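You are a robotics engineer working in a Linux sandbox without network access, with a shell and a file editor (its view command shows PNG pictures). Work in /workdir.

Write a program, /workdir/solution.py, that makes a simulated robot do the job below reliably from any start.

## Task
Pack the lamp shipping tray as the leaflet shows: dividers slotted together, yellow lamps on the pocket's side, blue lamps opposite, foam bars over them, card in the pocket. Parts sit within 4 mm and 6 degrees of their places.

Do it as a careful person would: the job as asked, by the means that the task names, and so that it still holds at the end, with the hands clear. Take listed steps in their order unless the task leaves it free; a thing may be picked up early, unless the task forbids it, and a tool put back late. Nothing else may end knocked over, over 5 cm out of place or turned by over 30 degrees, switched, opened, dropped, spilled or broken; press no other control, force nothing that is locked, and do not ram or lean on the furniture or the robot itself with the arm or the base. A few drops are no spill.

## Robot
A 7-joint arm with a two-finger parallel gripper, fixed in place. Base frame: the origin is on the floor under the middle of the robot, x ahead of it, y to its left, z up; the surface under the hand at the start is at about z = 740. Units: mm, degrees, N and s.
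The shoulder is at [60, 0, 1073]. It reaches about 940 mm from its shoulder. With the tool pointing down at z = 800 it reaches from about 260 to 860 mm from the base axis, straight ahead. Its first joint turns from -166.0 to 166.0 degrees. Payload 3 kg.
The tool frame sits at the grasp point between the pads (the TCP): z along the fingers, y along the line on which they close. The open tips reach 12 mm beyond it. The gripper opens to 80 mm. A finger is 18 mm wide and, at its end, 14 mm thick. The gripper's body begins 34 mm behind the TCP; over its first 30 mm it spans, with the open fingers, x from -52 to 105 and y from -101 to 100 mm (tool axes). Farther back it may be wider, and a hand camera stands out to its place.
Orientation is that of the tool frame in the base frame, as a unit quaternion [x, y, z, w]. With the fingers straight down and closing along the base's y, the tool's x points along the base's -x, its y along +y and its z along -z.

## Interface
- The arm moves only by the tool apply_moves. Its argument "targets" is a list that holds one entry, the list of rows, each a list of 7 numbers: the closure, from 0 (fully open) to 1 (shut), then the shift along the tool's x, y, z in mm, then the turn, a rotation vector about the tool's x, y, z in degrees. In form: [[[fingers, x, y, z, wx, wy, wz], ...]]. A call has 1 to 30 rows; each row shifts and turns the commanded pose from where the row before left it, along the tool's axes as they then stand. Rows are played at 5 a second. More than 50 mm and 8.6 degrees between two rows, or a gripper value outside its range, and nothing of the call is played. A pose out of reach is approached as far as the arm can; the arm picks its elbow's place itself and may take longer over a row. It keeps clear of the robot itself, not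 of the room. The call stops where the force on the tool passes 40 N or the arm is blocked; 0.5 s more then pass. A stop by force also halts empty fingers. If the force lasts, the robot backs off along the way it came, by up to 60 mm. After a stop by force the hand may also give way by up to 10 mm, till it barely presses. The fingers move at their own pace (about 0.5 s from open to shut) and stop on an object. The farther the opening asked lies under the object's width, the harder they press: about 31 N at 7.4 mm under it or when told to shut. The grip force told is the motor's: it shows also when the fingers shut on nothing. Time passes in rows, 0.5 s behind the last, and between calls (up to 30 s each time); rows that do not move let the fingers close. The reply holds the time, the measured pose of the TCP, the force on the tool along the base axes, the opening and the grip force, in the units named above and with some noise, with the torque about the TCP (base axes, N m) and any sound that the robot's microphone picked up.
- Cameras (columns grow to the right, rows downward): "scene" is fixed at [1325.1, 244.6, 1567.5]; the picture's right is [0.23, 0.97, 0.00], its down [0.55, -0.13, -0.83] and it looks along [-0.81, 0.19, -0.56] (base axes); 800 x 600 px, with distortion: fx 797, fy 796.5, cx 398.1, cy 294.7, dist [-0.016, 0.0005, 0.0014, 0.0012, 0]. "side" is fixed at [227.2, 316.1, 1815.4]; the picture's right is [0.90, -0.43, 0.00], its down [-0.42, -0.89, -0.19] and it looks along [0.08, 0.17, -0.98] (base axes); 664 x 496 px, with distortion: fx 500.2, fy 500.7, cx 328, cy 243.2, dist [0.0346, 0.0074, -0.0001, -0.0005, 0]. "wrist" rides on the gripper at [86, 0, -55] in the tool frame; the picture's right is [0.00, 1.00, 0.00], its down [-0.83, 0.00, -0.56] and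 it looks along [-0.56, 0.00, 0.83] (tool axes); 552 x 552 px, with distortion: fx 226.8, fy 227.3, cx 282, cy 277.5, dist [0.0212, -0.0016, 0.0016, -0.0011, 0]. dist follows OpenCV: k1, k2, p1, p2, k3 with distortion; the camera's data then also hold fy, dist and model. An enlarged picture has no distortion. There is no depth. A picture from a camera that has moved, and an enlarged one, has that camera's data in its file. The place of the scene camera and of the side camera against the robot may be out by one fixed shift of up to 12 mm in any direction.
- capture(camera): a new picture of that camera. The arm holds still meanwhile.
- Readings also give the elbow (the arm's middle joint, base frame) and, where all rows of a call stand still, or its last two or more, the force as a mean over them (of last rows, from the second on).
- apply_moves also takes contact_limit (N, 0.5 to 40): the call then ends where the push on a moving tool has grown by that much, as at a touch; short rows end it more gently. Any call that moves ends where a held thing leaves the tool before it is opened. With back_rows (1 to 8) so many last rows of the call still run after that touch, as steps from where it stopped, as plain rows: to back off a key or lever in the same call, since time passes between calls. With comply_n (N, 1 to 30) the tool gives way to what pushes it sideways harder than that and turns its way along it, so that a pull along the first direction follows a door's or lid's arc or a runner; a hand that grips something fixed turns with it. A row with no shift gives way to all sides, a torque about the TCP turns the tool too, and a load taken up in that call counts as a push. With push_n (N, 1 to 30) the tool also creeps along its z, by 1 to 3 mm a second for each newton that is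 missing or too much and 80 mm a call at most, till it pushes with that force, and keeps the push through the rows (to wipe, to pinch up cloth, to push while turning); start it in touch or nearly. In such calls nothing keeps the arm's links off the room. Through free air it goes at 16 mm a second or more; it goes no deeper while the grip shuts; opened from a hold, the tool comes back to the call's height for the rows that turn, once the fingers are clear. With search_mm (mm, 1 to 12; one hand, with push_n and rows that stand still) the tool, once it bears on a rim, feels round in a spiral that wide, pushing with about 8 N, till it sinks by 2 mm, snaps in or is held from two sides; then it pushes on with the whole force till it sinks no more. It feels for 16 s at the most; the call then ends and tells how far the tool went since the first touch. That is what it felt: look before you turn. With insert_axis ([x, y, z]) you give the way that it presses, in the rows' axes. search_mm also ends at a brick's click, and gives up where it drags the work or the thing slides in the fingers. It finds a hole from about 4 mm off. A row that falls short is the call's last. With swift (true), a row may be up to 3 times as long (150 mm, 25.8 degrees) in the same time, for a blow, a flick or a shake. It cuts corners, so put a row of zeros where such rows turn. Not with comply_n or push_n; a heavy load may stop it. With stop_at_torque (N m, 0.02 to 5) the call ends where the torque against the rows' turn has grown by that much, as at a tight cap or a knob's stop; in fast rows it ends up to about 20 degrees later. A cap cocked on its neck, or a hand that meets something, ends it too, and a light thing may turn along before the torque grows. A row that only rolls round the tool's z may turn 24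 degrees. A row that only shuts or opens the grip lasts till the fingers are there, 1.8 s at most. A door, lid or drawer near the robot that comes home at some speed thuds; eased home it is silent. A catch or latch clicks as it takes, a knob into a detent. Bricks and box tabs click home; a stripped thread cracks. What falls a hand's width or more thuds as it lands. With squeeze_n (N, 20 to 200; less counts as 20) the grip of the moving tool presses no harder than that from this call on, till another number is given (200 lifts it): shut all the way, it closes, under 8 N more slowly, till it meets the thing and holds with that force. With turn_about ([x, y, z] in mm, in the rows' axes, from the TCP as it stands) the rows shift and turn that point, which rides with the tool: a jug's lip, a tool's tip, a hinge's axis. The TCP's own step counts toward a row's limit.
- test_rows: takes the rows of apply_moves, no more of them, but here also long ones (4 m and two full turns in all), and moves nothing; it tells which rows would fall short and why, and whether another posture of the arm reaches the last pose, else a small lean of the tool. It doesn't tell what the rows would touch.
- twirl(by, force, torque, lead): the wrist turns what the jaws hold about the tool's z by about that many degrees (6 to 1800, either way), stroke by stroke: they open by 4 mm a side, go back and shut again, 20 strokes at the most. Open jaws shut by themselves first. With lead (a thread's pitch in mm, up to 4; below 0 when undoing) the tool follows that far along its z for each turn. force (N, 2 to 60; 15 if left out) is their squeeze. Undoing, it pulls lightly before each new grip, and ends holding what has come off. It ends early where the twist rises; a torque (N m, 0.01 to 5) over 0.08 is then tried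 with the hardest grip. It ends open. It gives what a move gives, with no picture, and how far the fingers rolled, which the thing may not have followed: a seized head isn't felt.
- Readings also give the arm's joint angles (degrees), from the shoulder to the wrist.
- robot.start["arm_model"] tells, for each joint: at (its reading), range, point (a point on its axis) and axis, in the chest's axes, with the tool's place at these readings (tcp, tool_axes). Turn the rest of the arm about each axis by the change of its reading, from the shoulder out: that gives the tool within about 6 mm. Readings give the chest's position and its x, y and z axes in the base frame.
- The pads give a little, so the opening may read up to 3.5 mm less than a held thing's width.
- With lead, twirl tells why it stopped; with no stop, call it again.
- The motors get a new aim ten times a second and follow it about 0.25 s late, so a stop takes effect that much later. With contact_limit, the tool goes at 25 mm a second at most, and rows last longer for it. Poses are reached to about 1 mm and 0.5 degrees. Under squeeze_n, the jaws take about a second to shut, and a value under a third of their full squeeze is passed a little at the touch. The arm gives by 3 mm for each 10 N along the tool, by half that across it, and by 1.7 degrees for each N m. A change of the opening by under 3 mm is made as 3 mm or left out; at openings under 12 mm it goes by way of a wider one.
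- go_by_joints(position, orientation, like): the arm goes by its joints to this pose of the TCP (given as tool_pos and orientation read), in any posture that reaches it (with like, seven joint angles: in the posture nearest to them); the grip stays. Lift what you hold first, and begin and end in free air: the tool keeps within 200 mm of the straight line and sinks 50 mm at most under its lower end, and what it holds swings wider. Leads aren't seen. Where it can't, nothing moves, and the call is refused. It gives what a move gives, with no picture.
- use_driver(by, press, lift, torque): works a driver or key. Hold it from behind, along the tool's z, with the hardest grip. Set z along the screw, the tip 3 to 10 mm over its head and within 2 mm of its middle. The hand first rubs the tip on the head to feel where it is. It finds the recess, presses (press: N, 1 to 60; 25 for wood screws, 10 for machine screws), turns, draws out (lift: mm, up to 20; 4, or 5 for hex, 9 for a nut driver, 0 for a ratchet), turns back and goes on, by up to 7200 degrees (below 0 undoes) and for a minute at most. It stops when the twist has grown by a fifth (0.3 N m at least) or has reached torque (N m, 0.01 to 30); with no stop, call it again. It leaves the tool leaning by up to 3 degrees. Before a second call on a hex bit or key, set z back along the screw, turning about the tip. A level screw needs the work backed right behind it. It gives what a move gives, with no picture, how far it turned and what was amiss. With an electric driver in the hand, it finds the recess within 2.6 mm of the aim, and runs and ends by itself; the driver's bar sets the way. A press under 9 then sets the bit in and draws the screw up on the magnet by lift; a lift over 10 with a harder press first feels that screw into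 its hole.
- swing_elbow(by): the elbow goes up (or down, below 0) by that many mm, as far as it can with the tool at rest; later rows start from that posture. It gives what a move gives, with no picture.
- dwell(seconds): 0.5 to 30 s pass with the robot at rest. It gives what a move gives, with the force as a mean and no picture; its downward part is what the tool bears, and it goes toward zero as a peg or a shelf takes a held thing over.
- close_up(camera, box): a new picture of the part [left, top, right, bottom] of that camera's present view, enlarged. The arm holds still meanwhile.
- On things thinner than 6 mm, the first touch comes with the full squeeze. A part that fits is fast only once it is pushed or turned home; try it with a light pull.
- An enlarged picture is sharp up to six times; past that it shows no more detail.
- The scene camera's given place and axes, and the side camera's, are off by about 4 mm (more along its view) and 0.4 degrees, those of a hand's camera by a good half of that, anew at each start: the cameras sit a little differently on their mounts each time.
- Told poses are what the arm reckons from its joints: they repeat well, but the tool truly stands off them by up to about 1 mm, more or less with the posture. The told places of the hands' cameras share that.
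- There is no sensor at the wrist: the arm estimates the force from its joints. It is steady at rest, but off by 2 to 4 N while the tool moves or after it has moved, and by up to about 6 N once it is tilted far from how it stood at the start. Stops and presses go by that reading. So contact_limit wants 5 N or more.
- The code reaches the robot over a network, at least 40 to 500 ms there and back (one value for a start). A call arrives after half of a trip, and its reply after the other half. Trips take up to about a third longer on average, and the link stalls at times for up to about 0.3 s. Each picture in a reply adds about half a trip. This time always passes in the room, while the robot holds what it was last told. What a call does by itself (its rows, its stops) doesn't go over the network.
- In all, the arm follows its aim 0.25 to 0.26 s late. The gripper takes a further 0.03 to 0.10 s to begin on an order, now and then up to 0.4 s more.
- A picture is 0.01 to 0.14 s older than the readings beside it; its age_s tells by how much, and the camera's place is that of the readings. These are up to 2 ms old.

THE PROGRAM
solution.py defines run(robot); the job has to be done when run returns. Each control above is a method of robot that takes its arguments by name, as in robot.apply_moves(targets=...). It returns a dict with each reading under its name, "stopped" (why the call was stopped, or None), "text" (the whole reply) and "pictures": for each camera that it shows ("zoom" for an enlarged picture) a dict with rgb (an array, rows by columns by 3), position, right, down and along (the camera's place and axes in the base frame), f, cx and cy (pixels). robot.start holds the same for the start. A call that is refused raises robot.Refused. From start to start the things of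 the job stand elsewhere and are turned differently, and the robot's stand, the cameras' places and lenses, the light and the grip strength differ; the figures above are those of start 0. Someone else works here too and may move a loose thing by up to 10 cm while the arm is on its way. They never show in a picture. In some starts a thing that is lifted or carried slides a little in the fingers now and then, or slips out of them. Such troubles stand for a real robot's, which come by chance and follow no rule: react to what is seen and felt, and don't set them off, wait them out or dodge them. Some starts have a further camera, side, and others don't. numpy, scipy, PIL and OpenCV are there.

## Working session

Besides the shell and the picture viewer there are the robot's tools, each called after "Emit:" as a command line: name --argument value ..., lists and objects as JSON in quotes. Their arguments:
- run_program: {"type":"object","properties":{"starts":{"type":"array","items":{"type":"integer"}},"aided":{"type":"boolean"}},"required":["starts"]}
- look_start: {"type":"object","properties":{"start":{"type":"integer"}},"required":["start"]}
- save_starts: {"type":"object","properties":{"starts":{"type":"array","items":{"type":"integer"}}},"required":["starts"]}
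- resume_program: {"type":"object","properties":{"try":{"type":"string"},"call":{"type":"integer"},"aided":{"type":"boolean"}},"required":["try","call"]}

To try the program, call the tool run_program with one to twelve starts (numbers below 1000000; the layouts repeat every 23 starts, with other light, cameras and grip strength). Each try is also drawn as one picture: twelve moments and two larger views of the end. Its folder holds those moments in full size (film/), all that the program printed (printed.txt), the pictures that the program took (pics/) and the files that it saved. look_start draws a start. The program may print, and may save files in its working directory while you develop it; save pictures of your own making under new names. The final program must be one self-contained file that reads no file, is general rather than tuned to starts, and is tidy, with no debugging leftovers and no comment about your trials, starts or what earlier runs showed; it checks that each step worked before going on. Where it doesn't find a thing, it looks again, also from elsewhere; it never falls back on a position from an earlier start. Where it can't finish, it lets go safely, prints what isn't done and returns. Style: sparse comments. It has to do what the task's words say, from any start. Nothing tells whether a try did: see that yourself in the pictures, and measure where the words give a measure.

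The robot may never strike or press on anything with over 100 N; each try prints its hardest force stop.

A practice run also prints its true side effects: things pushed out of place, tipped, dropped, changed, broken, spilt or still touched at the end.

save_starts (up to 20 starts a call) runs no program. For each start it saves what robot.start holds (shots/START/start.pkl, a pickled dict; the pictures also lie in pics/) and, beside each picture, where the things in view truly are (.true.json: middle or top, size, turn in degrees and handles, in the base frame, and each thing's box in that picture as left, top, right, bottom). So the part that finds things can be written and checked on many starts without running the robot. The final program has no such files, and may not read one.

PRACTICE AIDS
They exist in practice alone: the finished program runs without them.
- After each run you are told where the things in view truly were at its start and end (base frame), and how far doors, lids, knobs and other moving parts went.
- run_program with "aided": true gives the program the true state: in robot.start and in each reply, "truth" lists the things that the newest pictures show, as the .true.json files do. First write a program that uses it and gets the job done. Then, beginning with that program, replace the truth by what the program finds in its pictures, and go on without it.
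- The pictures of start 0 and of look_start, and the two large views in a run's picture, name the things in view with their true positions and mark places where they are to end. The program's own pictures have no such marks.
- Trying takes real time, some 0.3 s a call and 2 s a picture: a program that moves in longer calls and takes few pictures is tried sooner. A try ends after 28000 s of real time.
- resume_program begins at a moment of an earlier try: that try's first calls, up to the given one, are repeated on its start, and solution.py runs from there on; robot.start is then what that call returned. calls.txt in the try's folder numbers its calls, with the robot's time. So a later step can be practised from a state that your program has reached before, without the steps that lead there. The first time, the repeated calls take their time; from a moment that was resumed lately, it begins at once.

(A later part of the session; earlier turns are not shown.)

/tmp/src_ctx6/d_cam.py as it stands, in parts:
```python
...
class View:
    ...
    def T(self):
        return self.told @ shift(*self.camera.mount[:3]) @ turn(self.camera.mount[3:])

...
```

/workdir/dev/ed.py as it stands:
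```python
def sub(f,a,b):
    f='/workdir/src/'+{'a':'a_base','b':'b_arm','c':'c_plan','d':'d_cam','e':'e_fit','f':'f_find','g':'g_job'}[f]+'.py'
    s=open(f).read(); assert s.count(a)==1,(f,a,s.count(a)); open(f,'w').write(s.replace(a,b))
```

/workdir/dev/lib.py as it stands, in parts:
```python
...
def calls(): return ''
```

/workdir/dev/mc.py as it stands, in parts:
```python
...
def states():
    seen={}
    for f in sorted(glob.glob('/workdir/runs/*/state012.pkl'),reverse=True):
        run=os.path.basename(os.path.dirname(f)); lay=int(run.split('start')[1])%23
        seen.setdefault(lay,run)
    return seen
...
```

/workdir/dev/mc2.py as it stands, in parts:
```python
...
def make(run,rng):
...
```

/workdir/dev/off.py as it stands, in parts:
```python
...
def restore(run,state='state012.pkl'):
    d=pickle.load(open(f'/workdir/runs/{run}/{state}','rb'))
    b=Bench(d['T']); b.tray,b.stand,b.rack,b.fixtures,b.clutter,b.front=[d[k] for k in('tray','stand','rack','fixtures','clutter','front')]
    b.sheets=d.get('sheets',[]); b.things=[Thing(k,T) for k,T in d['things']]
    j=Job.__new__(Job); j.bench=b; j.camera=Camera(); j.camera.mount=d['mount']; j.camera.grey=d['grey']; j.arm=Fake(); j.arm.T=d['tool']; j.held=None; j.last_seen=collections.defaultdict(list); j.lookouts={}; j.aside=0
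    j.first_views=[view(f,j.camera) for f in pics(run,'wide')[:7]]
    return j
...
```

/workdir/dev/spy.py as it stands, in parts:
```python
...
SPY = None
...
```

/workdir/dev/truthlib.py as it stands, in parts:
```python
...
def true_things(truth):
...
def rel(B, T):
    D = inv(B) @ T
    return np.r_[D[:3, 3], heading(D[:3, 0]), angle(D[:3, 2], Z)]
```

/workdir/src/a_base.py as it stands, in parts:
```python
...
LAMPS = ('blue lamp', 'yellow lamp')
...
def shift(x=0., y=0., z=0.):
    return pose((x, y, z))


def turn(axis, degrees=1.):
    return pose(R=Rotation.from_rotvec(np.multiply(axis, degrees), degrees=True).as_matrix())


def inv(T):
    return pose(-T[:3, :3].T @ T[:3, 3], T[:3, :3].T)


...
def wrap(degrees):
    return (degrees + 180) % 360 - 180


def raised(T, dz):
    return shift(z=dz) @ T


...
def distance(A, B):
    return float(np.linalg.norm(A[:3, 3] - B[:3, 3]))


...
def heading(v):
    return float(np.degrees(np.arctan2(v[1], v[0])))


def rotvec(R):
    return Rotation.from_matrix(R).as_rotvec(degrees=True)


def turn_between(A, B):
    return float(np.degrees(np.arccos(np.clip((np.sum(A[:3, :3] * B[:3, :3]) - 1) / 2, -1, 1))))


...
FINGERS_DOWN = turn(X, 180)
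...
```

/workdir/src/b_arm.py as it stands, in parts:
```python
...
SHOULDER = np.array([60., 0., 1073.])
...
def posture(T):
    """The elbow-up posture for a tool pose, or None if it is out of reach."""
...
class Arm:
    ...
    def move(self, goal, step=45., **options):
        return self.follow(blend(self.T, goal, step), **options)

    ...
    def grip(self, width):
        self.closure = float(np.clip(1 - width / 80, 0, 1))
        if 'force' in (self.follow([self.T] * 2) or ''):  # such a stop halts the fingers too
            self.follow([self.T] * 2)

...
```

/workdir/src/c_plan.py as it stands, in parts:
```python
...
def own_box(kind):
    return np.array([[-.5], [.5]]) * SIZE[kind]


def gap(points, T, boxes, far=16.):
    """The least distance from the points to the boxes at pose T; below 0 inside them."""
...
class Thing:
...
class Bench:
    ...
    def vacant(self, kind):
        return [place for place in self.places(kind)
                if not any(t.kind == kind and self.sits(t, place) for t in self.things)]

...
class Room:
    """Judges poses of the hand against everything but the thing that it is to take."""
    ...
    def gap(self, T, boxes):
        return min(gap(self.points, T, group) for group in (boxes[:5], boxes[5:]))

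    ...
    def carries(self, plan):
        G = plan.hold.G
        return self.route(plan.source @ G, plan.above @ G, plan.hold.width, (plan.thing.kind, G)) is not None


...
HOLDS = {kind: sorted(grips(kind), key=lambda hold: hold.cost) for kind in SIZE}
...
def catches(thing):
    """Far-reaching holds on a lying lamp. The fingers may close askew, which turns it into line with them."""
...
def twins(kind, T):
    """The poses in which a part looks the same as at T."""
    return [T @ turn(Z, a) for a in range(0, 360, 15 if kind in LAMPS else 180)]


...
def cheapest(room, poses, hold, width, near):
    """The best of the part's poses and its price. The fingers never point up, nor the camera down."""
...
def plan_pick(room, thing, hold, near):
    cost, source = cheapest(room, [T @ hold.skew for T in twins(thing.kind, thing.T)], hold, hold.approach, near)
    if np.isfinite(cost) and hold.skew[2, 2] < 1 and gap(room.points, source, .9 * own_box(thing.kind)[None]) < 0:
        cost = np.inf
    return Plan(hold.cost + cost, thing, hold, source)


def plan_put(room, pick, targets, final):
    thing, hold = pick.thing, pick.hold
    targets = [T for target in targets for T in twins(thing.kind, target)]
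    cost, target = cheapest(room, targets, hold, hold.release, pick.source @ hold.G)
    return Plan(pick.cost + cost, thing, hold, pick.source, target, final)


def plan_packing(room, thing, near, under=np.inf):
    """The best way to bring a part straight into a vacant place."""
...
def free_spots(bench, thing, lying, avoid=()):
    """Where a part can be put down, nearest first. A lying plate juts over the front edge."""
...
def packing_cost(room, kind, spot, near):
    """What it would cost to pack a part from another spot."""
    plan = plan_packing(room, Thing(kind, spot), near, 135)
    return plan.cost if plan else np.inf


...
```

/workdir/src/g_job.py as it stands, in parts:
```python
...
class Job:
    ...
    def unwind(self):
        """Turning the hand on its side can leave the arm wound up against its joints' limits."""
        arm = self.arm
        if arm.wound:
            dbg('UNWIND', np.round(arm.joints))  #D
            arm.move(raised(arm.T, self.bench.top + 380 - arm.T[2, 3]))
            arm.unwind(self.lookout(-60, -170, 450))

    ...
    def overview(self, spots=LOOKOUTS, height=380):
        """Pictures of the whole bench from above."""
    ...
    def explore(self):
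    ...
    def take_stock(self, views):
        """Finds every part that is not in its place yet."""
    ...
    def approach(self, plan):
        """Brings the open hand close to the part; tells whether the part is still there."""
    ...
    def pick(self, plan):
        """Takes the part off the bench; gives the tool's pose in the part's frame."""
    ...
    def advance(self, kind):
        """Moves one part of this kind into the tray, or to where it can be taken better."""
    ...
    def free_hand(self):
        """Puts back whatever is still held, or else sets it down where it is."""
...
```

```bash
cd /workdir/dev; cat > f5.py <<'E'
from mc2 import *
S=states()
for seed in eval(sys.argv[1]):
    rng=np.random.default_rng(seed); j,th,src=make(S[seed%23],rng); b=j.bench; room=Room(b,th)
    for h in catches(th):
        cost,source=cheapest(room,[T@h.skew for T in twins(th.kind,th.T)],h,h.approach,j.arm.T)
        if np.isfinite(cost):
            p=plan_pick(room,th,h,j.arm.T)
            print(seed,h.G[:3,3],rotvec((h.G@FINGERS_DOWN)[:3,:3]).round(),rotvec(h.skew[:3,:3]).round(),'cost',cost,p.cost,'swing gap',gap(room.points,source,.9*own_box(th.kind)[None]), 'own',gap(room.points,th.T,.9*own_box(th.kind)[None]))
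            n=0
            for spot in free_spots(b,th,True):
                q=plan_put(room,p,[spot],False)
                if np.isfinite(q.cost):
                    pc=packing_cost(room,th.kind,spot,j.arm.T); n+=1
                    if n<6: print('   ',rel(b.T,spot).round(),q.cost,pc,room.carries(q))
            print('   spots',n)
E
python3 f5.py "[25,44,55]"
```

```text
25 [  0.   0. -46.] [  -0. -120.   -0.] [-15.   0.   0.] cost 40.309708381087155 inf swing gap -2.4000000000000004 own -2.4000000000000004
   spots 0
44 [  0.   0. -46.] [ -0. 100.   0.] [45.  0.  0.] cost 55.93698130094343 inf swing gap -2.4000000000000004 own 2.0921838704395626
   spots 0
55 [  0.   0. -12.] [ -0. -80.   0.] [30.  0.  0.] cost 70.84967927604288 inf swing gap -5.2225461271685205 own 2.1372804627981026
   spots 0
55 [  0.   0. -12.] [-0. 80.  0.] [-30.   0.   0.] cost 76.08685552393742 inf swing gap -5.2225461271685205 own 2.1372804627981026
   spots 0
```

```bash
cd /workdir; python3 - <<'E'
import sys,re; sys.path.insert(0,'/workdir/dev')
from ed import sub
sub('c','''    if np.isfinite(cost) and hold.skew[2, 2] < 1 and gap(room.points, source, .9 * own_box(thing.kind)[None]) < 0:
        cost = np.inf
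''','''    turns = np.isfinite(cost) and hold.skew[2, 2] < 1
    if turns and gap(room.points, raised(source, 4), .9 * own_box(thing.kind)[None]) < 0:
        cost = np.inf
''')
sub('c','''        ways = [((0, 0, z), heading(T[:3, 2]) + a, width)
                for z, width in ((15, 32), (0, 12), (28, 12)) for a in (90, 270)]
''','''        ways = [((0, 0, z), heading(T[:3, 2]) + a, width)
                for z, width in ((15, 32), (0, 12), (28, 12)) for a in (90, 270)]
        ways += [((0, 0, z), heading(T[:3, 2]) + a, 0) for z in (-12, 40) for a in (0, 45, 135, 180, 225, 315)]
''')
sub('c','itertools.product(ways, (0, 14, -14, 30, -30)):','itertools.product(ways, (0, 14, -14, 30, -30, 44, -44)):')
sub('c','''        return any(plan_pick(room, Thing(kind, plan.target), hold, near).cost < 100 for hold in HOLDS[kind])
''','''        there = Thing(kind, plan.target)
        return any(plan_pick(room, there, hold, near).cost < 170 for hold in catches(there) + HOLDS[kind])
''')
E
cd dev; export OMP_NUM_THREADS=1 OPENBLAS_NUM_THREADS=1
F=1,3,8,10,11,14,17,18,20,25,27,30,33,38,40,42,44,49,55,56,64,70,72
(timeout 570 python3 mc2.py 0 "[$F]" > /tmp/new0.txt 2>&1 & timeout 570 python3 mc2.py 1 "[$F]" > /tmp/new1.txt 2>&1; wait); cat /tmp/new?.txt | sort -n
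```

```text
1 OK [-236.  238.   16.] off radial 77 dist 855 S188 S188 R171 F41 56s
3 FAIL [-292.  180.   16.] off radial -29 dist 918  1s
8 OK [-107.  118.   16.] off radial -97 dist 796 S137 S99 R254 F84 68s
10 FAIL [-351.  128.   16.] off radial 70 dist 889 S299 41s
11 FAIL [-309.   79.   16.] off radial -60 dist 859 C88 C44 C75 67s
14 OK [-229.  129.   16.] off radial 74 dist 831 S107 R248 F77 26s
17 OK [-225.  176.   16.] off radial -49 dist 874 S192 R265 F77 14s
18 FAIL [-242.  106.   16.] off radial -123 dist 845  47s
20 FAIL [-257.  168.   16.] off radial 55 dist 907  3s
25 OK [-268.  194.   16.] off radial -59 dist 864 R286 F111 17s
27 FAIL [-353.  182.   16.] off radial 2 dist 919 C64 C89 26s
30 FAIL [-203.  159.   16.] off radial 36 dist 915 C73 13s
33 OK [-337.   94.   16.] off radial 90 dist 852 S173 R216 F78 33s
38 FAIL [-347.  231.   16.] off radial 60 dist 888 C43 13s
40 OK [-32. 140.  16.] off radial -79 dist 802 S134 R244 F77 41s
42 FAIL [-63. 110.  16.] off radial -107 dist 792 C57 17s
44 OK [-347.  135.   16.] off radial -15 dist 856 R317 F118 15s
49 FAIL [-123.  115.   16.] off radial -106 dist 801 C83 15s
55 FAIL [-207.  117.   16.] off radial -149 dist 815  49s
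56 FAIL [-66. 140.  16.] off radial 100 dist 823 S127 58s
64 FAIL [-147.  145.   16.] off radial -88 dist 852 C88 C46 102s
70 FAIL [-258.  291.   16.] off radial 29 dist 912 C48 15s
72 OK [-238.  105.   16.] off radial -110 dist 828 S185 R201 F40 80s
```

```bash
cd /workdir; python3 - <<'E'
import sys,re; sys.path.insert(0,'/workdir/dev')
from ed import sub
sub('c','''        for hold in holds:
            way = [''','''        for hold in (hold for hold in holds if hold.width or turn_between(start, target) < 1):
            way = [''')
E
cat > dev/topple.py <<'E'


# DEV: topples far lamps on purpose and recovers them
def far(t):
    return np.linalg.norm((t.T[:3, 3] - SHOULDER)[:2])


def topple_run(self):
    rng = np.random.default_rng(int(self.robot.start['pictures']['scene']['rgb'].sum()))
    self.explore()
    bench, arm = self.bench, self.arm
    for kind in LAMPS:
        pass
    spots = [(t.kind, t.T) for t in sorted((t for t in bench.things if t.kind in LAMPS and far(t) > 760 and t.T[2, 3] < 801), key=far)][:3]
    for kind, T in spots:
        thing = next((t for t in bench.loose(kind) if distance(t.T, T) < 10), None)
        if not thing:
            continue
        keep = [t.T for t in bench.loose(kind) if t is not thing]
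        try:
            self.unwind()
            plan = plan_packing(Room(bench, thing), thing, arm.T)
            if not plan or not self.approach(plan):
                continue
            G = self.pick(plan)
            for _ in range(50):
                a = heading(T[:3, 3] - SHOULDER) + rng.uniform(-125, 125)
                foot = shift(*T[:2, 3], bench.top + 5)
                goal = foot @ turn(Z, a) @ turn(Y, 14) @ turn(Z, -a) @ inv(foot) @ raised(plan.source, 6) @ G
                if posture(goal):
                    break
            arm.move(goal)
            arm.grip(76)
            arm.move(raised(arm.T, 90))
            self.held = None
            print('DROP', kind, rel(bench.T, T).round(), 'dist %.0f' % far(thing), 'off radial %.0f' % wrap(a - heading(T[:3, 3] - SHOULDER)))
        except Trouble as trouble:
            print('setup:', trouble)
            self.free_hand()
            continue
        upset, before = True, len(bench.vacant(kind))
        for n in range(9):
            try:
                self.unwind()
                if upset:
                    self.take_stock(self.overview())
                    for t in true_things(SPY.seen):
                        if t.raw['tilt'] > 4:
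                            print('  TRUE', t.kind, rel(bench.T, t.T)[:4].round(), t.raw['tilt'], 'dist %.0f' % far(t), 'off radial %.0f' % wrap(heading(t.T[:3, 2]) - heading(t.T[:3, 3] - SHOULDER)))
                upset = False
                wanted = [t for t in bench.loose(kind) if all(distance(t.T, K) > 10 for K in keep)]
                real, count = bench.loose, [0]

                def loose(k):
                    count[0] += 1
                    return wanted if count[0] < 3 else real(k)
                bench.loose = loose
                try:
                    self.advance(kind)
                finally:
                    del bench.loose
                if len(bench.vacant(kind)) < before:
                    print('RECOVERED after', n + 1, calls())
                    break
            except (Trouble, self.robot.Refused) as trouble:
                print('Looking again:', trouble)
                upset = True
                self.free_hand()
                if 'within reach' in str(trouble):
                    print('GIVEN UP', calls())
                    break
    self.arm.move(raised(self.arm.T, 100))


Job.run = topple_run
E
sed -n 421p src/g_job.py; python3 - <<'E'
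import sys; sys.path.insert(0,'/workdir/dev')
from ed import sub
sub('g',"'from', rel(sel","'skew', rotvec(plan.hold.skew[:3, :3])[0].round(), 'open', plan.hold.approach, 'from', rel(sel")
E
sh dev/mk.sh dev dev/topple.py; cat dev/sum.sh; cd dev; python3 - <<'E'
from mc import *
S=states()
for lay in sorted(S):
    j=restore(S[lay]); print(lay,sorted([int(np.linalg.norm((t.T[:3,3]-SHOULDER)[:2])) for t in j.bench.things if t.kind in LAMPS and t.T[2,3]<801])[-4:])
E
```

```text
        dbg(kind, 'packs' if plan.final else 'STAGE' + ' SLIDE' * plan.hold.slides, 'cost %.0f' % plan.cost, 'G', plan.hold.G[:3, 3], rotvec((plan.hold.G @ FINGERS_DOWN)[:3, :3]).round(), 'from', rel(self.bench.T, plan.source).round(), 'to', rel(self.bench.T, plan.target).round(), calls())  #D
2230 solution.py
# usage: sum.sh RUNNUMBER
cd /workdir; for d in runs/$1_start*; do echo "== $d"; grep -E "Looking|Stopped|MOVED|STAGE|missing \{'|stop@|sound@|END|Not packed|down \([^0]|down \(0, [^0]|Error|line " $d/printed.txt | cut -c1-${2:-170} | head -${3:-30}; done
0 [679, 738, 758, 766]
1 [683, 726, 736, 841]
2 [587, 715, 764, 846]
3 [695, 742, 854, 884]
4 [657, 838, 882, 890]
5 [756, 775, 786, 901]
6 [626, 774, 777, 802]
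7 [645, 795, 867, 868]
8 [737, 800, 808, 878]
9 [793, 816, 819, 832]
10 [717, 807, 821, 856]
11 [754, 818, 855, 888]
12 [700, 769, 814, 844]
13 [617, 660, 807, 832]
14 [639, 679, 767, 808]
15 [646, 683, 743, 858]
16 [684, 718, 781, 803]
17 [695, 795, 810, 859]
18 [750, 792, 831, 890]
19 [786, 817, 818, 895]
20 [740, 829, 879, 887]
21 [663, 724, 783, 897]
22 [607, 665, 719, 754]
```

Emit:
run_program --starts '[170,171,172,173]' --aided true

```text
start 170: the program ran to its end; ended at 567 s after 280 calls; force stops 0; side effects: none; picture: runs/056_start170/film.png
truly, at the start (base frame, mm): long divider middle [740.0, 146.0, 765.0], turned 46.0 degrees; short divider middle [673.0, 274.0, 771.0], turned 45.0 degrees; short divider middle [697.0, 251.0, 771.0], turned 45.0 degrees; short divider middle [720.0, 228.0, 771.0], turned 45.0 degrees; green batch card middle [650.0, 298.0, 783.0], turned 45.0 degrees; yellow stick lamp middle [564.0, 613.0, 797.0], turned 126.0 degrees; yellow stick lamp middle [534.0, 668.0, 797.0], turned -81.0 degrees; yellow stick lamp middle [388.0, 748.0, 797.0], turned 2.0 degrees; yellow stick lamp middle [480.0, 718.0, 797.0], turned 72.0 degrees; pink foam bar middle [398.0, 317.0, 749.0], turned -41.0 degrees; blue stick lamp middle [201.0, 603.0, 797.0], turned 44.0 degrees; blue stick lamp middle [218.0, 485.0, 797.0], turned 110.0 degrees; blue stick lamp middle [299.0, 451.0, 797.0], turned -158.0 degrees; blue stick lamp middle [275.0, 656.0, 797.0], turned 179.0 degrees; pink foam bar middle [468.0, 355.0, 749.0], turned -45.0 degrees; yellow lead middle [179.0, 695.0, 743.0]
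truly, at the end (base frame, mm): long divider middle [740.0, 146.0, 765.0], turned 46.0 degrees; short divider middle [673.0, 274.0, 771.0], turned 45.0 degrees; short divider middle [697.0, 251.0, 771.0], turned 45.0 degrees; short divider middle [720.0, 228.0, 771.0], turned 45.0 degrees; green batch card middle [650.0, 298.0, 783.0], turned 45.0 degrees; yellow stick lamp middle [616.0, 572.0, 756.0], turned 40.0 degrees; yellow stick lamp middle [478.0, 494.0, 803.0], turned -82.0 degrees; yellow stick lamp middle [393.0, 739.0, 756.0], turned 71.0 degrees; yellow stick lamp middle [593.0, 379.0, 803.0], turned 58.0 degrees; pink foam bar middle [398.0, 317.0, 749.0], turned -41.0 degrees; blue stick lamp middle [201.0, 603.0, 797.0], turned 44.0 degrees; blue stick lamp middle [218.0, 485.0, 797.0], turned 110.0 degrees; blue stick lamp middle [299.0, 451.0, 797.0], turned -158.0 degrees; blue stick lamp middle [275.0, 656.0, 797.0], turned 179.0 degrees; pink foam bar middle [468.0, 355.0, 749.0], turned -45.0 degrees; lamp shipping tray middle [556.0, 457.0, 775.0], turned -45.0 degrees

start 171: the program ran to its end; ended at 509 s after 204 calls; force stops 0; side effects: none; picture: runs/056_start171/film.png
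truly, at the start (base frame, mm): long divider middle [740.0, 221.0, 765.0], turned 49.0 degrees; short divider middle [638.0, 310.0, 771.0], turned 45.0 degrees; short divider middle [661.0, 286.0, 771.0], turned 45.0 degrees; short divider middle [684.0, 263.0, 771.0], turned 45.0 degrees; green batch card middle [614.0, 333.0, 783.0], turned 45.0 degrees; yellow stick lamp middle [394.0, 787.0, 797.0], turned 14.0 degrees; yellow stick lamp middle [186.0, 551.0, 797.0], turned -154.0 degrees; yellow stick lamp middle [367.0, 624.0, 805.0], turned -45.0 degrees; yellow stick lamp middle [592.0, 624.0, 797.0], turned -97.0 degrees; pink foam bar middle [379.0, 316.0, 749.0], turned -45.0 degrees; blue stick lamp middle [235.0, 438.0, 797.0], turned 173.0 degrees; blue stick lamp middle [212.0, 701.0, 797.0], turned -1.0 degrees; blue stick lamp middle [138.0, 616.0, 797.0], turned -4.0 degrees; blue stick lamp middle [509.0, 670.0, 797.0], turned -114.0 degrees; pink foam bar middle [442.0, 369.0, 749.0], turned 136.0 degrees
truly, at the end (base frame, mm): long divider middle [740.0, 221.0, 765.0], turned 49.0 degrees; short divider middle [638.0, 310.0, 771.0], turned 45.0 degrees; short divider middle [661.0, 286.0, 771.0], turned 45.0 degrees; short divider middle [684.0, 263.0, 771.0], turned 45.0 degrees; green batch card middle [614.0, 333.0, 783.0], turned 45.0 degrees; yellow stick lamp middle [289.0, 743.0, 797.0], turned 13.0 degrees; yellow stick lamp middle [186.0, 551.0, 797.0], turned -154.0 degrees; yellow stick lamp middle [367.0, 624.0, 805.0], turned -45.0 degrees; yellow stick lamp middle [616.0, 554.0, 755.0], turned -155.0 degrees; pink foam bar middle [379.0, 316.0, 749.0], turned -45.0 degrees; blue stick lamp middle [235.0, 438.0, 797.0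], turned 173.0 degrees; blue stick lamp middle [212.0, 701.0, 797.0], turned -1.0 degrees; blue stick lamp middle [138.0, 616.0, 797.0], turned -4.0 degrees; blue stick lamp middle [498.0, 717.0, 756.0], turned 26.0 degrees; pink foam bar middle [442.0, 369.0, 749.0], turned 136.0 degrees; yellow plug middle [231.0, 782.0, 746.0], turned -45.0 degrees

start 172: the program ran to its end; ended at 528 s after 284 calls; force stops 0; side effects: none; picture: runs/056_start172/film.png
truly, at the start (base frame, mm): long divider middle [744.0, -322.0, 765.0], turned 8.0 degrees; short divider middle [720.0, -182.0, 771.0], turned 0.0 degrees; short divider middle [720.0, -215.0, 771.0], turned 0.0 degrees; short divider middle [720.0, -248.0, 771.0], turned 0.0 degrees; green batch card middle [720.0, -149.0, 783.0], turned 0.0 degrees; yellow stick lamp middle [586.0, 174.0, 797.0], turned 145.0 degrees; yellow stick lamp middle [650.0, 178.0, 797.0], turned 27.0 degrees; yellow stick lamp middle [896.0, 177.0, 797.0], turned 124.0 degrees; yellow stick lamp middle [702.0, 394.0, 797.0], turned -62.0 degrees; pink foam bar middle [558.0, 24.0, 749.0], turned -99.0 degrees; blue stick lamp middle [554.0, 345.0, 797.0], turned -13.0 degrees; blue stick lamp middle [626.0, 382.0, 797.0], turned 117.0 degrees; blue stick lamp middle [870.0, 362.0, 797.0], turned -176.0 degrees; blue stick lamp middle [793.0, 361.0, 797.0], turned -90.0 degrees; pink foam bar middle [639.0, 30.0, 749.0], turned -90.0 degrees; lamp shipping tray middle [766.0, 30.0, 775.0], turned -90.0 degrees
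truly, at the end (base frame, mm): long divider middle [744.0, -322.0, 765.0], turned 8.0 degrees; short divider middle [720.0, -182.0, 771.0], turned 0.0 degrees; short divider middle [720.0, -215.0, 771.0], turned 0.0 degrees; short divider middle [720.0, -248.0, 771.0], turned 0.0 degrees; green batch card middle [720.0, -149.0, 783.0], turned 0.0 degrees; yellow stick lamp middle [586.0, 174.0, 797.0], turned 145.0 degrees; yellow stick lamp middle [650.0, 178.0, 797.0], turned 27.0 degrees; yellow stick lamp middle [889.0, 213.0, 754.0], turned 2.0 degrees; yellow stick lamp middle [561.0, 509.0, 797.0], turned -62.0 degrees; pink foam bar middle [558.0, 24.0, 749.0], turned -99.0 degrees; blue stick lamp middle [554.0, 345.0, 797.0], turned -13.0 degrees; blue stick lamp middle [626.0, 382.0, 797.0], turned 117.0 degrees; blue stick lamp middle [803.0, 58.0, 803.0], turned -176.0 degrees; blue stick lamp middle [571.0, -276.0, 754.0], turned 99.0 degrees; pink foam bar middle [639.0, 30.0, 749.0], turned -90.0 degrees; remote middle [585.0, -377.0, 748.0], turned -93.0 degrees

start 173: the program ran to its end; ended at 1003 s after 506 calls; force stops 1, the hardest at 40 N; side effects: none; picture: runs/056_start173/film.png
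truly, at the start (base frame, mm): long divider middle [620.0, 238.0, 765.0], turned 52.0 degrees; short divider middle [496.0, 310.0, 771.0], turned 45.0 degrees; short divider middle [520.0, 286.0, 771.0], turned 45.0 degrees; short divider middle [543.0, 263.0, 771.0], turned 45.0 degrees; green batch card middle [473.0, 333.0, 783.0], turned 45.0 degrees; yellow stick lamp middle [103.0, 474.0, 797.0], turned -145.0 degrees; yellow stick lamp middle [208.0, 801.0, 797.0], turned 76.0 degrees; yellow stick lamp middle [278.0, 815.0, 797.0], turned 92.0 degrees; yellow stick lamp middle [68.0, 700.0, 797.0], turned -161.0 degrees; pink foam bar middle [244.0, 329.0, 749.0], turned -49.0 degrees; blue stick lamp middle [14.0, 482.0, 797.0], turned 95.0 degrees; blue stick lamp middle [39.0, 643.0, 797.0], turned 151.0 degrees; blue stick lamp middle [179.0, 671.0, 805.0], turned -45.0 degrees; blue stick lamp middle [163.0, 762.0, 797.0], turned -153.0 degrees; pink foam bar middle [289.0, 402.0, 749.0], turned -45.0 degrees; lamp shipping tray middle [379.0, 492.0, 775.0], turned -45.0 degrees
truly, at the end (base frame, mm): long divider middle [620.0, 238.0, 765.0], turned 52.0 degrees; short divider middle [496.0, 310.0, 771.0], turned 45.0 degrees; short divider middle [520.0, 286.0, 771.0], turned 45.0 degrees; short divider middle [543.0, 263.0, 771.0], turned 45.0 degrees; green batch card middle [473.0, 333.0, 783.0], turned 45.0 degrees; yellow stick lamp middle [103.0, 474.0, 797.0], turned -145.0 degrees; yellow stick lamp middle [416.0, 415.0, 803.0], turned -169.0 degrees; yellow stick lamp middle [291.0, 873.0, 756.0], turned 36.0 degrees; yellow stick lamp middle [5.0, 643.0, 756.0], turned 152.0 degrees; pink foam bar middle [244.0, 329.0, 749.0],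 turned -49.0 degrees; blue stick lamp middle [14.0, 482.0, 797.0], turned 95.0 degrees; blue stick lamp middle [39.0, 643.0, 797.0], turned 152.0 degrees; blue stick lamp middle [460.0, 574.0, 797.0], turned -45.0 degrees; blue stick lamp middle [347.0, 575.0, 803.0], turned 136.0 degrees; pink foam bar middle [289.0, 402.0, 749.0], turned -45.0 degrees; yellow plug middle [66.0, 804.0, 746.0], turned -29.0 degrees
truly, parts that move: light switch rocker turns from -7 (shut) to 7 (open) degrees: 7 at the start, 7 to 7 on the way, 7 at the end
```

```bash
cd /workdir; for d in runs/056_start*; do echo "== $d"; grep -E "DROP|TRUE|RECOV|GIVEN|setup|Looking|STAGE|packs|gripped|in hand|slid|rests|held up|stop@|missing \{'" $d/printed.txt | cut -c1-230; done
```

```text
== runs/056_start170
   gripped 30.7 37.9 off [ 0.7 -0.5 -1. ]  [ 52.  56.  -3.  72.  14.  39. -34.]
DROP yellow lamp [-105.  112.   57.   45.    0.] dist 795 off radial -87
  TRUE yellow lamp [-59. 137.  15.  91.] 89 dist 816 off radial -47
yellow lamp STAGE SLIDE cost 128 G [-29.8   5.8  15. ] [-62. -79.  79.] skew 0.0 open 32 from [ -58.  138.   16. -179.   90.] to [ 131.  115.   16. -179.   90.] [call 90 p21 t163 real 264 cpu 128 491MB]
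   slid the arm fell short rise 0.2 [0.7 7.9 7.4] [ 70.1 140.9  14.2  90.  166. ]
Looking again: the yellow lamp does not slide
  TRUE yellow lamp [-41. 119.  16.  85.] 91 dist 798 off radial -46
yellow lamp STAGE cost 17 G [ 0.  0. 32.] [-0. 15.  0.] skew 0.0 open 56 from [-165.  131.   57.  -60.    0.] to [-340.   31.   57.  -60.    0.] [call 138 p30 t272 real 388 cpu 193 569MB]
   gripped 30.4 38.2 off [-0.2 -0.4 -1.3]  [ 58.  62.  -7.  61.  16.  44. -30.]
   in hand e0.52 -> 0.62 [-0.3 -0.  -0.6  0.   1.9] was err[ 0.7  1.8 -0.1] tilt 0/1 now err[ 0.5  2.  -0.6] tilt 2/1
   rests e0.67 c0.49 [  0.5  -0.4   0.  105.1   0. ] err[1.2 1.3 0. ] tilt 0/0 true err[1.3 1.9 0. ] tilt 0/0
yellow lamp packs cost 0 G [ 0.  0. 32.] [-0.  0.  0.] skew 0.0 open 56 from [-340.   30.   57.  -60.    0.] to [-81. -33.  63. -60.   0.] [call 161 p34 t345 real 407 cpu 194 569MB]
   gripped 30.4 37.9 off [-0.4 -0.1 -1. ]  [ 74.  60.  -9.  61.   9.  60. -10.]
   in hand e0.64 -> 0.69 [-0.7  0.  -0.5 -0.   1. ] was err[1.7 1.4 0.1] tilt 0/1 now err[ 1.3  1.9 -0.4] tilt 1/1
   rests e0.66 c0.41 [-0.2 -0.9  0.  -0.1  0. ] err[1.2 0.3 0. ] tilt 0/0 true err[2.1 0.5 0. ] tilt 0/0
RECOVERED after 3 [call 184 p38 t384 real 420 cpu 194 569MB]
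   gripped 30.7 38.0 off [-0.8 -0.6 -0.8]  [ 75.  62. -13.  64.  14.  41.   1.]
DROP yellow lamp [-325.   83.   57.   45.    0.] dist 817 off radial 82
  TRUE yellow lamp [-41. 119.  16.  85.] 91 dist 798 off radial -46
  TRUE yellow lamp [-317.   79.   16.  116.] 90 dist 811 off radial -66
yellow lamp STAGE cost 28 G [ 0.  0. 32.] [-0. 15.  0.] skew 0.0 open 56 from [-239.  128.   57.  -75.    0.] to [-140. -129.   57.  -90.    0.] [call 237 p47 t456 real 497 cpu 242 575MB]
   gripped 30.7 38.6 off [-1.4  0.7 -1. ]  [64. 66. -8. 54. 10. 46. -5.]
   in hand e0.45 -> 0.56 [1.9 0.  2.7 0.  1. ] was err[ 0.8  0.9 -0.5] tilt 0/0 now err[ 0.8 -1.   2.2] tilt 1/0
   rests e0.64 c0.35 [ -1.1   0.1   0.  135.1   0. ] err[1.8 1.2 0. ] tilt 0/0 true err[1.7 0.1 0. ] tilt 0/0
yellow lamp packs cost 0 G [ 0.  0. 32.] [-0.  0.  0.] skew 0.0 open 56 from [-140. -128.   57.  -90.    0.] to [ 81. -33.  63. -90.   0.] [call 257 p51 t526 real 514 cpu 243 575MB]
   gripped 30.7 38.0 off [ 0.5  0.8 -0.6]  [ 74.  26. -16. 124.  14.  31.   2.]
   in hand e0.50 -> 0.59 [-0.8  0.  -1.3  0.   1.6] was err[1.2 0.9 0.1] tilt 0/0 now err[ 1.2  1.7 -1.2] tilt 2/0
   rests e0.68 c0.22 [ 0.3  0.2  0.  -0.   0. ] err[ 1.7 -0.   0. ] tilt 0/0 true err[1.5 0.3 0. ] tilt 0/0
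RECOVERED after 2 [call 279 p55 t564 real 525 cpu 243 575MB]
== runs/056_start171
   gripped 30.8 39.1 off [ 0.7 -0.2 -1.2]  [  42.   64.   24.   61.  -34.   51. -138.]
DROP blue lamp [-134.  114.   57.   45.    0.] dist 807 off radial -107
  TRUE yellow lamp [  26.  108.   16. -113.] 90 dist 786 off radial -45
  TRUE blue lamp [ -68.  112.   15. -114.] 89 dist 795 off radial -52
blue lamp STAGE SLIDE cost 114 G [-29.8   5.8  15. ] [-62. -79.  79.] skew 0.0 open 32 from [-69. 113.  16. 157.  90.] to [-106.  129.   16.  157.   90.] [call 95 p21 t153 real 257 cpu 120 474MB]
   slid None rise 0.1 [ 2.9 -5.1  9. ] [-88.1 128.8  38.7  67.5 166.3]
   rests e0.70 c0.62 [ -2.  -11.7  23.4  -6.4   2.3] err[-0.9  2.   2. ] tilt 92/90 true err[-17.9  21.8   0. ] tilt 90/90
blue lamp STAGE SLIDE cost 109 G [-30.3   2.5  14. ] [-60. -85.  83.] skew 0.0 open 32 from [ -89.  109.   18. -129.   92.] to [-124.  129.   18. -129.   92.] [call 109 p24 t204 real 313 cpu 157 474MB]
   slid None rise -0.4 [ 1.3 -3.8  5.9] [-104.7  129.9   38.    68.8  166.4]
   rests e0.66 c0.60 [  2.5 -10.1  18.1   6.3   2.4] err[-0.8  0.6  0. ] tilt 90/91 true err[-13.8  16.8   2. ] tilt 92/91
blue lamp STAGE SLIDE cost 138 G [-29.8   5.8  28. ] [-62. -79.  79.] skew 0.0 open 12 from [-111.  113.   16.  -21.   90.] to [-177.  137.   16.  -21.   90.] [call 123 p27 t253 real 366 cpu 184 474MB]
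   slid None rise -0.6 [ 0.  -2.9  9.7] [-145.7  135.5   45.2   69.4  165.8]
   rests e0.69 c0.60 [0.  3.7 2.4 0.  0.4] err[-0.8  0.6  0. ] tilt 90/91 true err[-4.3 -2.   0. ] tilt 90/91
blue lamp STAGE SLIDE cost 137 G [-29.8   5.8  28. ] [ 75. -59. -59.] skew 0.0 open 12 from [-173.  139.   16.  -20.   90.] to [-174.  134.   16.    0.   90.] [call 137 p30 t300 real 407 cpu 207 474MB]
   slid None rise -0.5 [ 1.1 -2.1  8.7] [-146.3  142.4   45.3  -90.1  165.7]
   rests e0.66 c0.52 [ 0.   5.5  0.2 -0.  19.2] err[-0.7  0.3  0. ] tilt 90/91 true err[-0.9 -5.2  0. ] tilt 90/91
blue lamp STAGE SLIDE cost 140 G [-29.8   5.8  28. ] [-62. -79.  79.] skew 0.0 open 12 from [-174.  140.   16.  -19.   90.] to [-175.  135.   16.    1.   90.] [call 150 p33 t343 real 441 cpu 228 474MB]
   slid None rise -0.3 [-1.6  0.6  6.7] [-147.2  143.4   45.1   90.4  165.8]
   rests e0.71 c0.55 [-1.6  6.2  0.3 -7.8 20.8] err[-1.4  1.4  1.6] tilt 93/91 true err[-1.5 -4.8  0. ] tilt 90/91
blue lamp STAGE SLIDE cost 138 G [-30.3   0.8  26.4] [ 81. -54. -50.] skew 0.0 open 12 from [-175.  141.   18. -128.   93.] to [-175.  136.   18. -108.   93.] [call 165 p36 t386 real 478 cpu 249 474MB]
   slid None rise 0.8 [-2.1  0.2  7.8] [-148.3  144.6   45.1  -89.7  166. ]
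   rests e0.68 c0.53 [ 1.   3.6  0.9  9.5 18.8] err[-0.7  0.4  0. ] tilt 90/91 true err[-1.5 -3.   1.6] tilt 93/91
yellow lamp STAGE cost 24 G [ 0.  0. 32.] [-0. 30.  0.] skew 0.0 open 56 from [-298.  116.   57.  -75.    0.] to [-340.   10.   57.  -75.    0.] [call 179 p39 t430 real 505 cpu 266 474MB]
   gripped 30.8 39.2 off [ 0.8 -0.5 -1.7]  [ 65.  65.   3.  62. -14.  24.  16.]
   in hand e0.60 -> 0.67 [ 1.3 -0.   0.2  0.   1.2] was err[-0.6  1.9  0. ] tilt 0/0 now err[-0.3  0.6  0.2] tilt 1/0
   rests e0.73 c0.47 [ -0.6  -1.3   0.  120.    0. ] err[-1.3  1.3  0. ] tilt 0/0 true err[0.1 1.1 0. ] tilt 0/0
Looking again: no blue lamp within reach
GIVEN UP [call 203 p43 t507 real 542 cpu 287 474MB]
== runs/056_start172
   gripped 30.6 44.6 off [-0.4  1.1 -0.7]  [26. 61.  2. 63. -6. 42. 15.]
DROP blue lamp [-331.   23.   57.   90.    0.] dist 818 off radial -106
  TRUE blue lamp [-372.   10.   15.   75.] 89 dist 826 off radial -29
yellow lamp STAGE cost 7 G [ 0.  0. 32.] [-0.  0.  0.] skew 0.0 open 56 from [-364.  -68.   57.  -90.    0.] to [-480. -209.   57.  -90.    0.] [call 84 p21 t137 real 198 cpu 85 500MB]
   gripped 30.6 44.6 off [-0.7  0.2 -0.5]  [29. 55.  3. 70. -4. 55. 33.]
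   in hand e0.59 -> 0.73 [-0.8  0.  -1.   0.   1.6] was err[-1.5  0.8 -0.6] tilt 0/0 now err[-1.5  1.6 -1.6] tilt 2/0
   rests e0.67 c0.47 [ -0.1   0.6   0.  179.9   0. ] err[-0.9  0.5  0. ] tilt 0/0 true err[-1.5  0.4  0. ] tilt 0/0
blue lamp STAGE cost 149 G [ 0.  0. 40.] [ -0. -80.   0.] skew 15.0 open 56 from [-369.   21.   16.  -14.   90.] to [-340.  -29.   57.  180.    0.] [call 107 p25 t206 real 219 cpu 89 500MB]
   gripped 32.0 45.4 off [-0.2 -0.9 -0.1]  [ 18.  71.  15.  56. -10.  46. -32.]
   in hand e0.23 -> 0.67 [11.8  0.  -7.   0.  11.4] was err[-1.7 -5.5  3.3] tilt 0/8 now err[-13.5  -5.5  -3.7] tilt 11/8
   rests e0.02 c0.38 [  6.2  -3.    0.  -90.1   0. ] err[ 22.  -59.4  43. ] tilt 0/88 true err[ 28.2 -62.4  43. ] tilt 0/88
Looking again: the blue lamp is not where it was put
  TRUE blue lamp [-368.   33.   14.   96.] 88 dist 844 off radial -28
blue lamp STAGE cost 59 G [ 0.  0. 32.] [-0. 42.  0.] skew 0.0 open 56 from [-332.  101.   57.  -60.    0.] to [-20. 111.  57. -60.   0.] [call 165 p36 t290 real 313 cpu 137 577MB]
   gripped 30.3 44.7 off [-0.5 -0.2  0.1]  [ 23.  74.   3.  51.  10.  13. -17.]
   in hand e0.50 -> 0.57 [ 0.3 -0.   1.6 -0.   0.3] was err[-2.1  2.9 -0.5] tilt 0/1 now err[-1.9  2.6  1.1] tilt 0/1
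   rests e0.56 c0.39 [ -1.9  -0.4   0.  149.9   0. ] err[-1.4  2.6  0. ] tilt 0/0 true err[-0.1  1.2  0. ] tilt 0/0
blue lamp packs cost 10 G [ 0.  0. 32.] [-0. 15.  0.] skew 0.0 open 56 from [-21. 112.  57. -90.   0.] to [-27.  33.  63. -90.   0.] [call 187 p40 t359 real 331 cpu 138 577MB]
   gripped 30.9 44.8 off [-0.1  0.2 -0.8]  [ 9. 63. -9. 60.  9. 42.  0.]
   in hand e0.59 -> 0.68 [-0.3  0.  -0.6  0.   1.5] was err[-0.9  1.8  0.4] tilt 0/0 now err[-0.9  2.1 -0.2] tilt 1/0
   rests e0.60 c0.53 [-0.9 -1.2  0.   0.1  0. ] err[-1.1  2.1  0. ] tilt 0/0 true err[0.1 1.2 0. ] tilt 0/0
RECOVERED after 4 [call 210 p44 t393 real 342 cpu 139 577MB]
   gripped 30.6 45.0 off [ 0.4 -0.1  1.2]  [ 20.  66. -12.  61.   6.  24.  14.]
DROP yellow lamp [-147.  126.   57.   90.    0.] dist 856 off radial 84
  TRUE yellow lamp [-182.  118.   14.   92.] 88 dist 856 off radial -14
  TRUE blue lamp [-368.   33.   14.   96.] 88 dist 844 off radial -28
blue lamp STAGE cost 239 G [  6.   0. -43.] [-0. 90.  0.] skew 0.0 open 36 from [-368.   34.   16.  -89.   90.] to [ 300. -199.   16.  180.   90.] [call 259 p53 t449 real 427 cpu 188 586MB]
   gripped 24.1 45.0 off [ 0.5 -0.4 -0.6]  [ 28.  73.  -4.  50.  -4.  43. -62.]
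   in hand e0.09 -> 0.34 [-5.8  0.   8.8 -0.   7.9] was err[-1.3  1.8  1.4] tilt 90/88 now err[ 0.2 -6.9 -4.2] tilt 82/88
   rests e0.66 c0.59 [ -1.5  -5.8  -1.2 165.    6.1] err[-0.5  3.   2. ] tilt 90/88 true err[-6.5  1.8  2. ] tilt 90/88
Looking again: no yellow lamp within reach
GIVEN UP [call 283 p57 t526 real 453 cpu 193 586MB]
== runs/056_start173
   gripped 30.6 45.0 off [-0.2 -0.1  1.2]  [  69.   61.   22.   63.  -22.   60. -148.]
DROP blue lamp [-344.   34.   57.   45.    0.] dist 768 off radial 124
  TRUE yellow lamp [-371. -161.   16. -163.] 91 dist 645 off radial -95
  TRUE blue lamp [-381.   -2.   15.  -16.] 89 dist 765 off radial -86
blue lamp STAGE cost 81 G [-6.  0. 32.] [ -0. -90.   0.] skew 0.0 open 44 from [-381.   -1.   16. -108.   90.] to [-300. -209.   57.   45.    0.] [call 94 p21 t149 real 200 cpu 83 493MB]
   held up [-0.3  0.6 -3.4 -0.2  0.2] [-391.4  -32.    25.4 -107.2  179.8] [0.1 0.6 4.5] [-0.26, -0.01, 0.11]
Looking again: something is in the way of the hand
  TRUE yellow lamp [-371. -161.   16. -163.] 91 dist 645 off radial -95
  TRUE blue lamp [-381.   -2.   15.  -16.] 89 dist 765 off radial -86
blue lamp STAGE cost 81 G [-6.  0. 32.] [ -0. -80.   0.] skew 0.0 open 44 from [-381.   -1.   16.   72.   90.] to [-420. -209.   57.   45.    0.] [call 142 p30 t236 real 269 cpu 116 558MB]
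   gripped 30.1 44.7 off [-0.7  0.7 -2.2]  [103.  60. -18.  76.   9.  41.  60.]
   in hand e0.63 -> 0.74 [ 0.8  0.  -2.1 -0.   0.6] was err[-0.6 -1.1  0.6] tilt 0/1 now err[-0.  -0.6 -1.4] tilt 0/1
   rests e0.62 c0.36 [ 2.3  0.9  0.  -0.1  0. ] err[ 0.1 -0.5  0. ] tilt 0/0 true err[-0.9 -2.8  0. ] tilt 0/0
blue lamp packs cost 2 G [ 0.  0. 32.] [-0.  0.  0.] skew 0.0 open 56 from [-419. -207.   57.   45.    0.] to [-81.  33.  63.  45.   0.] [call 160 p34 t303 real 285 cpu 116 558MB]
   gripped 30.8 44.8 off [0.1 0.1 0.8]  [ 98.  37.   3. 102.  -3.  40. -78.]
   in hand e0.57 -> 0.68 [-1.   0.  -0.7  0.   0.9] was err[-0.  -0.5  0.2] tilt 0/0 now err[-0.8 -1.2 -0.5] tilt 1/0
   rests e0.71 c0.41 [-1.3  0.4  0.  -0.2  0. ] err[-0.6 -0.9  0. ] tilt 0/0 true err[ 0.6 -0.2  0. ] tilt 0/0
RECOVERED after 3 [call 183 p38 t339 real 299 cpu 117 558MB]
   gripped 30.4 44.8 off [-0.1 -0.3 -0.1]  [  78.   62.    3.   60.   -9.   47. -155.]
DROP yellow lamp [-340.   93.   57.   45.    0.] dist 814 off radial 115
  TRUE yellow lamp [-323.   16.   15.    1.] 89 dist 742 off radial -82
  TRUE yellow lamp [-371. -161.   16. -163.] 91 dist 645 off radial -95
blue lamp STAGE cost 7 G [ 0.  0. 32.] [-0.  0.  0.] skew 0.0 open 56 from [-268.  -19.   65.  -90.    0.] to [-140.  131.   57.  -90.    0.] [call 232 p47 t397 real 388 cpu 162 572MB]
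   gripped 31.0 45.0 off [ 0.2  0.4 -1.1]  [ 90.  41. -11.  95.  10.  45.  29.]
   in hand e0.47 -> 0.72 [-1.9 -0.  -1.1 -0.   0.9] was err[-1.1 -1.2 -0.1] tilt 0/1 now err[-1.1  0.7 -1.2] tilt 1/1
   rests e0.68 c0.45 [ -1.7   0.8   0.  134.9   0. ] err[-0.5 -0.2  0. ] tilt 0/0 true err[-1.2 -2.   0. ] tilt 0/0
yellow lamp STAGE SLIDE cost 32 G [-28.   0. -12.] [-35. -85.  35.] skew 0.0 open 0 from [-323.   17.   16.  -90.   90.] to [-328.  -23.   16.  -90.   90.] [call 255 p51 t465 real 452 cpu 201 572MB]
   slid None rise -1.5 [2.3 3.3 6.5] [-328.5   -8.8   42.7  -44.4  179.6]
   rests e0.68 c0.58 [ 0.   1.2 -2.   0.   0.3] err[-0.6 -0.3  1. ] tilt 90/89 true err[-1.8 -2.3  1. ] tilt 90/89
yellow lamp STAGE cost 229 G [ -6.   0. -43.] [ -0. -80.   0.] skew 0.0 open 31.0 from [-327.  -21.   16.    1.   90.] to [500. 101.  16.  90.  90.] [call 269 p54 t513 real 491 cpu 222 572MB]
   gripped 24.1 44.7 off [0.2 0.6 0.6]  [ 97.  64. -17.  66.  -3.  53.  43.]
   in hand e0.53 -> 0.68 [0.3 0.  0.8 0.  0.9] was err[-0.9 -0.1  0.5] tilt 90/89 now err[-1.8  0.   0.1] tilt 89/89
   rests e0.67 c0.58 [-0.4  1.4  1.2 15.   0.6] err[-0.3 -0.2  0. ] tilt 90/90 true err[1.  1.2 0. ] tilt 90/90
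yellow lamp packs cost 53 G [ 0.  0. 32.] [-0. 42.  0.] skew 0.0 open 56 from [ 499.  100.   16. -179.   90.] to [ 81. -33.  63.  45.   0.] [call 293 p58 t574 real 506 cpu 223 572MB]
   gripped 30.8 45.4 off [-0.3 -0.6 -0.6]  [ 44.  65. -27.  77. -39.  37. -70.]
   in hand e0.56 -> 0.62 [0.3 0.  0.7 0.  2.2] was err[-0.   0.3 -0.6] tilt 0/1 now err[0.2 0.5 0.1] tilt 2/1
   rests e0.56 c0.42 [-1.   0.6  0.  -0.1  0. ] err[-1.1 -1.3  0. ] tilt 0/0 true err[ 0. -1.  0.] tilt 0/0
RECOVERED after 4 [call 317 p62 t616 real 520 cpu 224 572MB]
   gripped 30.6 44.8 off [-0.1 -0.7 -0.7]  [  73.   65.    5.   59.  -17.   36. -154.]
DROP yellow lamp [-300.  153.   57.   45.    0.] dist 844 off radial -119
  TRUE yellow lamp [-245.  167.   16.   83.] 91 dist 830 off radial -71
  TRUE yellow lamp [-371. -161.   16. -163.] 91 dist 645 off radial -95
blue lamp STAGE cost 5 G [ 0.  0. 32.] [-0.  0.  0.] skew 0.0 open 56 from [-139.  132.   57.  -90.    0.] to [  0. 111.  57. -90.   0.] [call 365 p71 t674 real 581 cpu 271 584MB]
   gripped 31.0 44.7 off [-0.  -0.4  1.2]  [ 78.  57. -18.  69.  18.  57.  12.]
   in hand e0.61 -> 0.69 [-1.2  0.  -1.   0.   1.1] was err[ 0.1 -0.4  0.1] tilt 0/0 now err[ 0.1  0.8 -0.9] tilt 1/0
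   rests e0.62 c0.34 [ -0.4  -0.6   0.  134.9   0. ] err[-0.4 -0.3  0. ] tilt 0/0 true err[ 0.2 -0.6  0. ] tilt 0/0
yellow lamp STAGE cost 265 G [ 0.  0. 15.] [-0. 60.  0.] skew -45.0 open 80 from [-240.  177.   16.  142.   90.] to [520. 101.  16. -29.  90.] [call 386 p75 t739 real 606 cpu 280 584MB]
   held up [ 6.2  0.2 -5.9 -0.1  0.5] [-233.3  166.9   24.2  126.1  149.5] [ 0.3  2.3 -2.2] [-0.2, -0.08, 0.24]
Looking again: something is in the way of the hand
  TRUE yellow lamp [-245.  167.   16.   83.] 91 dist 830 off radial -71
  TRUE yellow lamp [-371. -161.   16. -163.] 91 dist 645 off radial -95
yellow lamp STAGE SLIDE cost 96 G [-29.8   5.8  15. ] [ 75. -59. -59.] skew 0.0 open 32 from [-246.  167.   16.  171.   90.] to [-179.  147.   16.  171.   90.] [call 433 p84 t808 real 676 cpu 329 586MB]
   stop@445: stopped in row 6: the force on the tool passed its limit at 40 N (the  [ 0.5  1.4 -0.7]
   slid stopped in row 6: the force on the tool passed its limit at 40 N (the readings are from after the stop); the commanded pose is now the measured one rise -0.1 [ 0.5  1.4 -0.7] [-215.   166.3   43.4  -99.6  165.9]
Looking again: the yellow lamp does not slide
  TRUE yellow lamp [-233.  174.   16.   84.] 91 dist 831 off radial -70
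  TRUE yellow lamp [-371. -161.   16. -163.] 91 dist 645 off radial -95
yellow lamp STAGE SLIDE cost 158 G [-29.8   5.8  28. ] [ 75. -59. -59.] skew 0.0 open 12 from [-235.  174.   16.  172.   90.] to [-231.  183.   16.  137.   90.] [call 477 p93 t888 real 774 cpu 406 588MB]
   slid None rise -0.6 [-0.7  1.2  8.5] [-208.4  171.5   45.4 -132.7  165.5]
   rests e0.66 c0.58 [ 2.8 -4.4  0.6  1.2 32.4] err[ 0.8  1.4 -2.8] tilt 89/90 true err[3.3 5.  0. ] tilt 90/90
yellow lamp STAGE SLIDE cost 234 G [-30.9   1.8  39.2] [-73. -52. 128.] skew 0.0 open 0 from [-233.  179.   13.   38.   89.] to [-332.  198.   13.   38.   89.] [call 491 p96 t938 real 839 cpu 461 588MB]
   slid None rise -0.5 [ 0.2 -0.7  7.5] [-293.5  194.6   45.8  123.9  149.8]
   rests e0.75 c0.57 [-2.7  6.  -2.3 -0.9  1. ] err[-1.8  0.1  0. ] tilt 90/91 true err[-0.6 -6.2 -2.8] tilt 89/91
Looking again: no yellow lamp within reach
GIVEN UP [call 505 p99 t1002 real 856 cpu 467 588MB]
```

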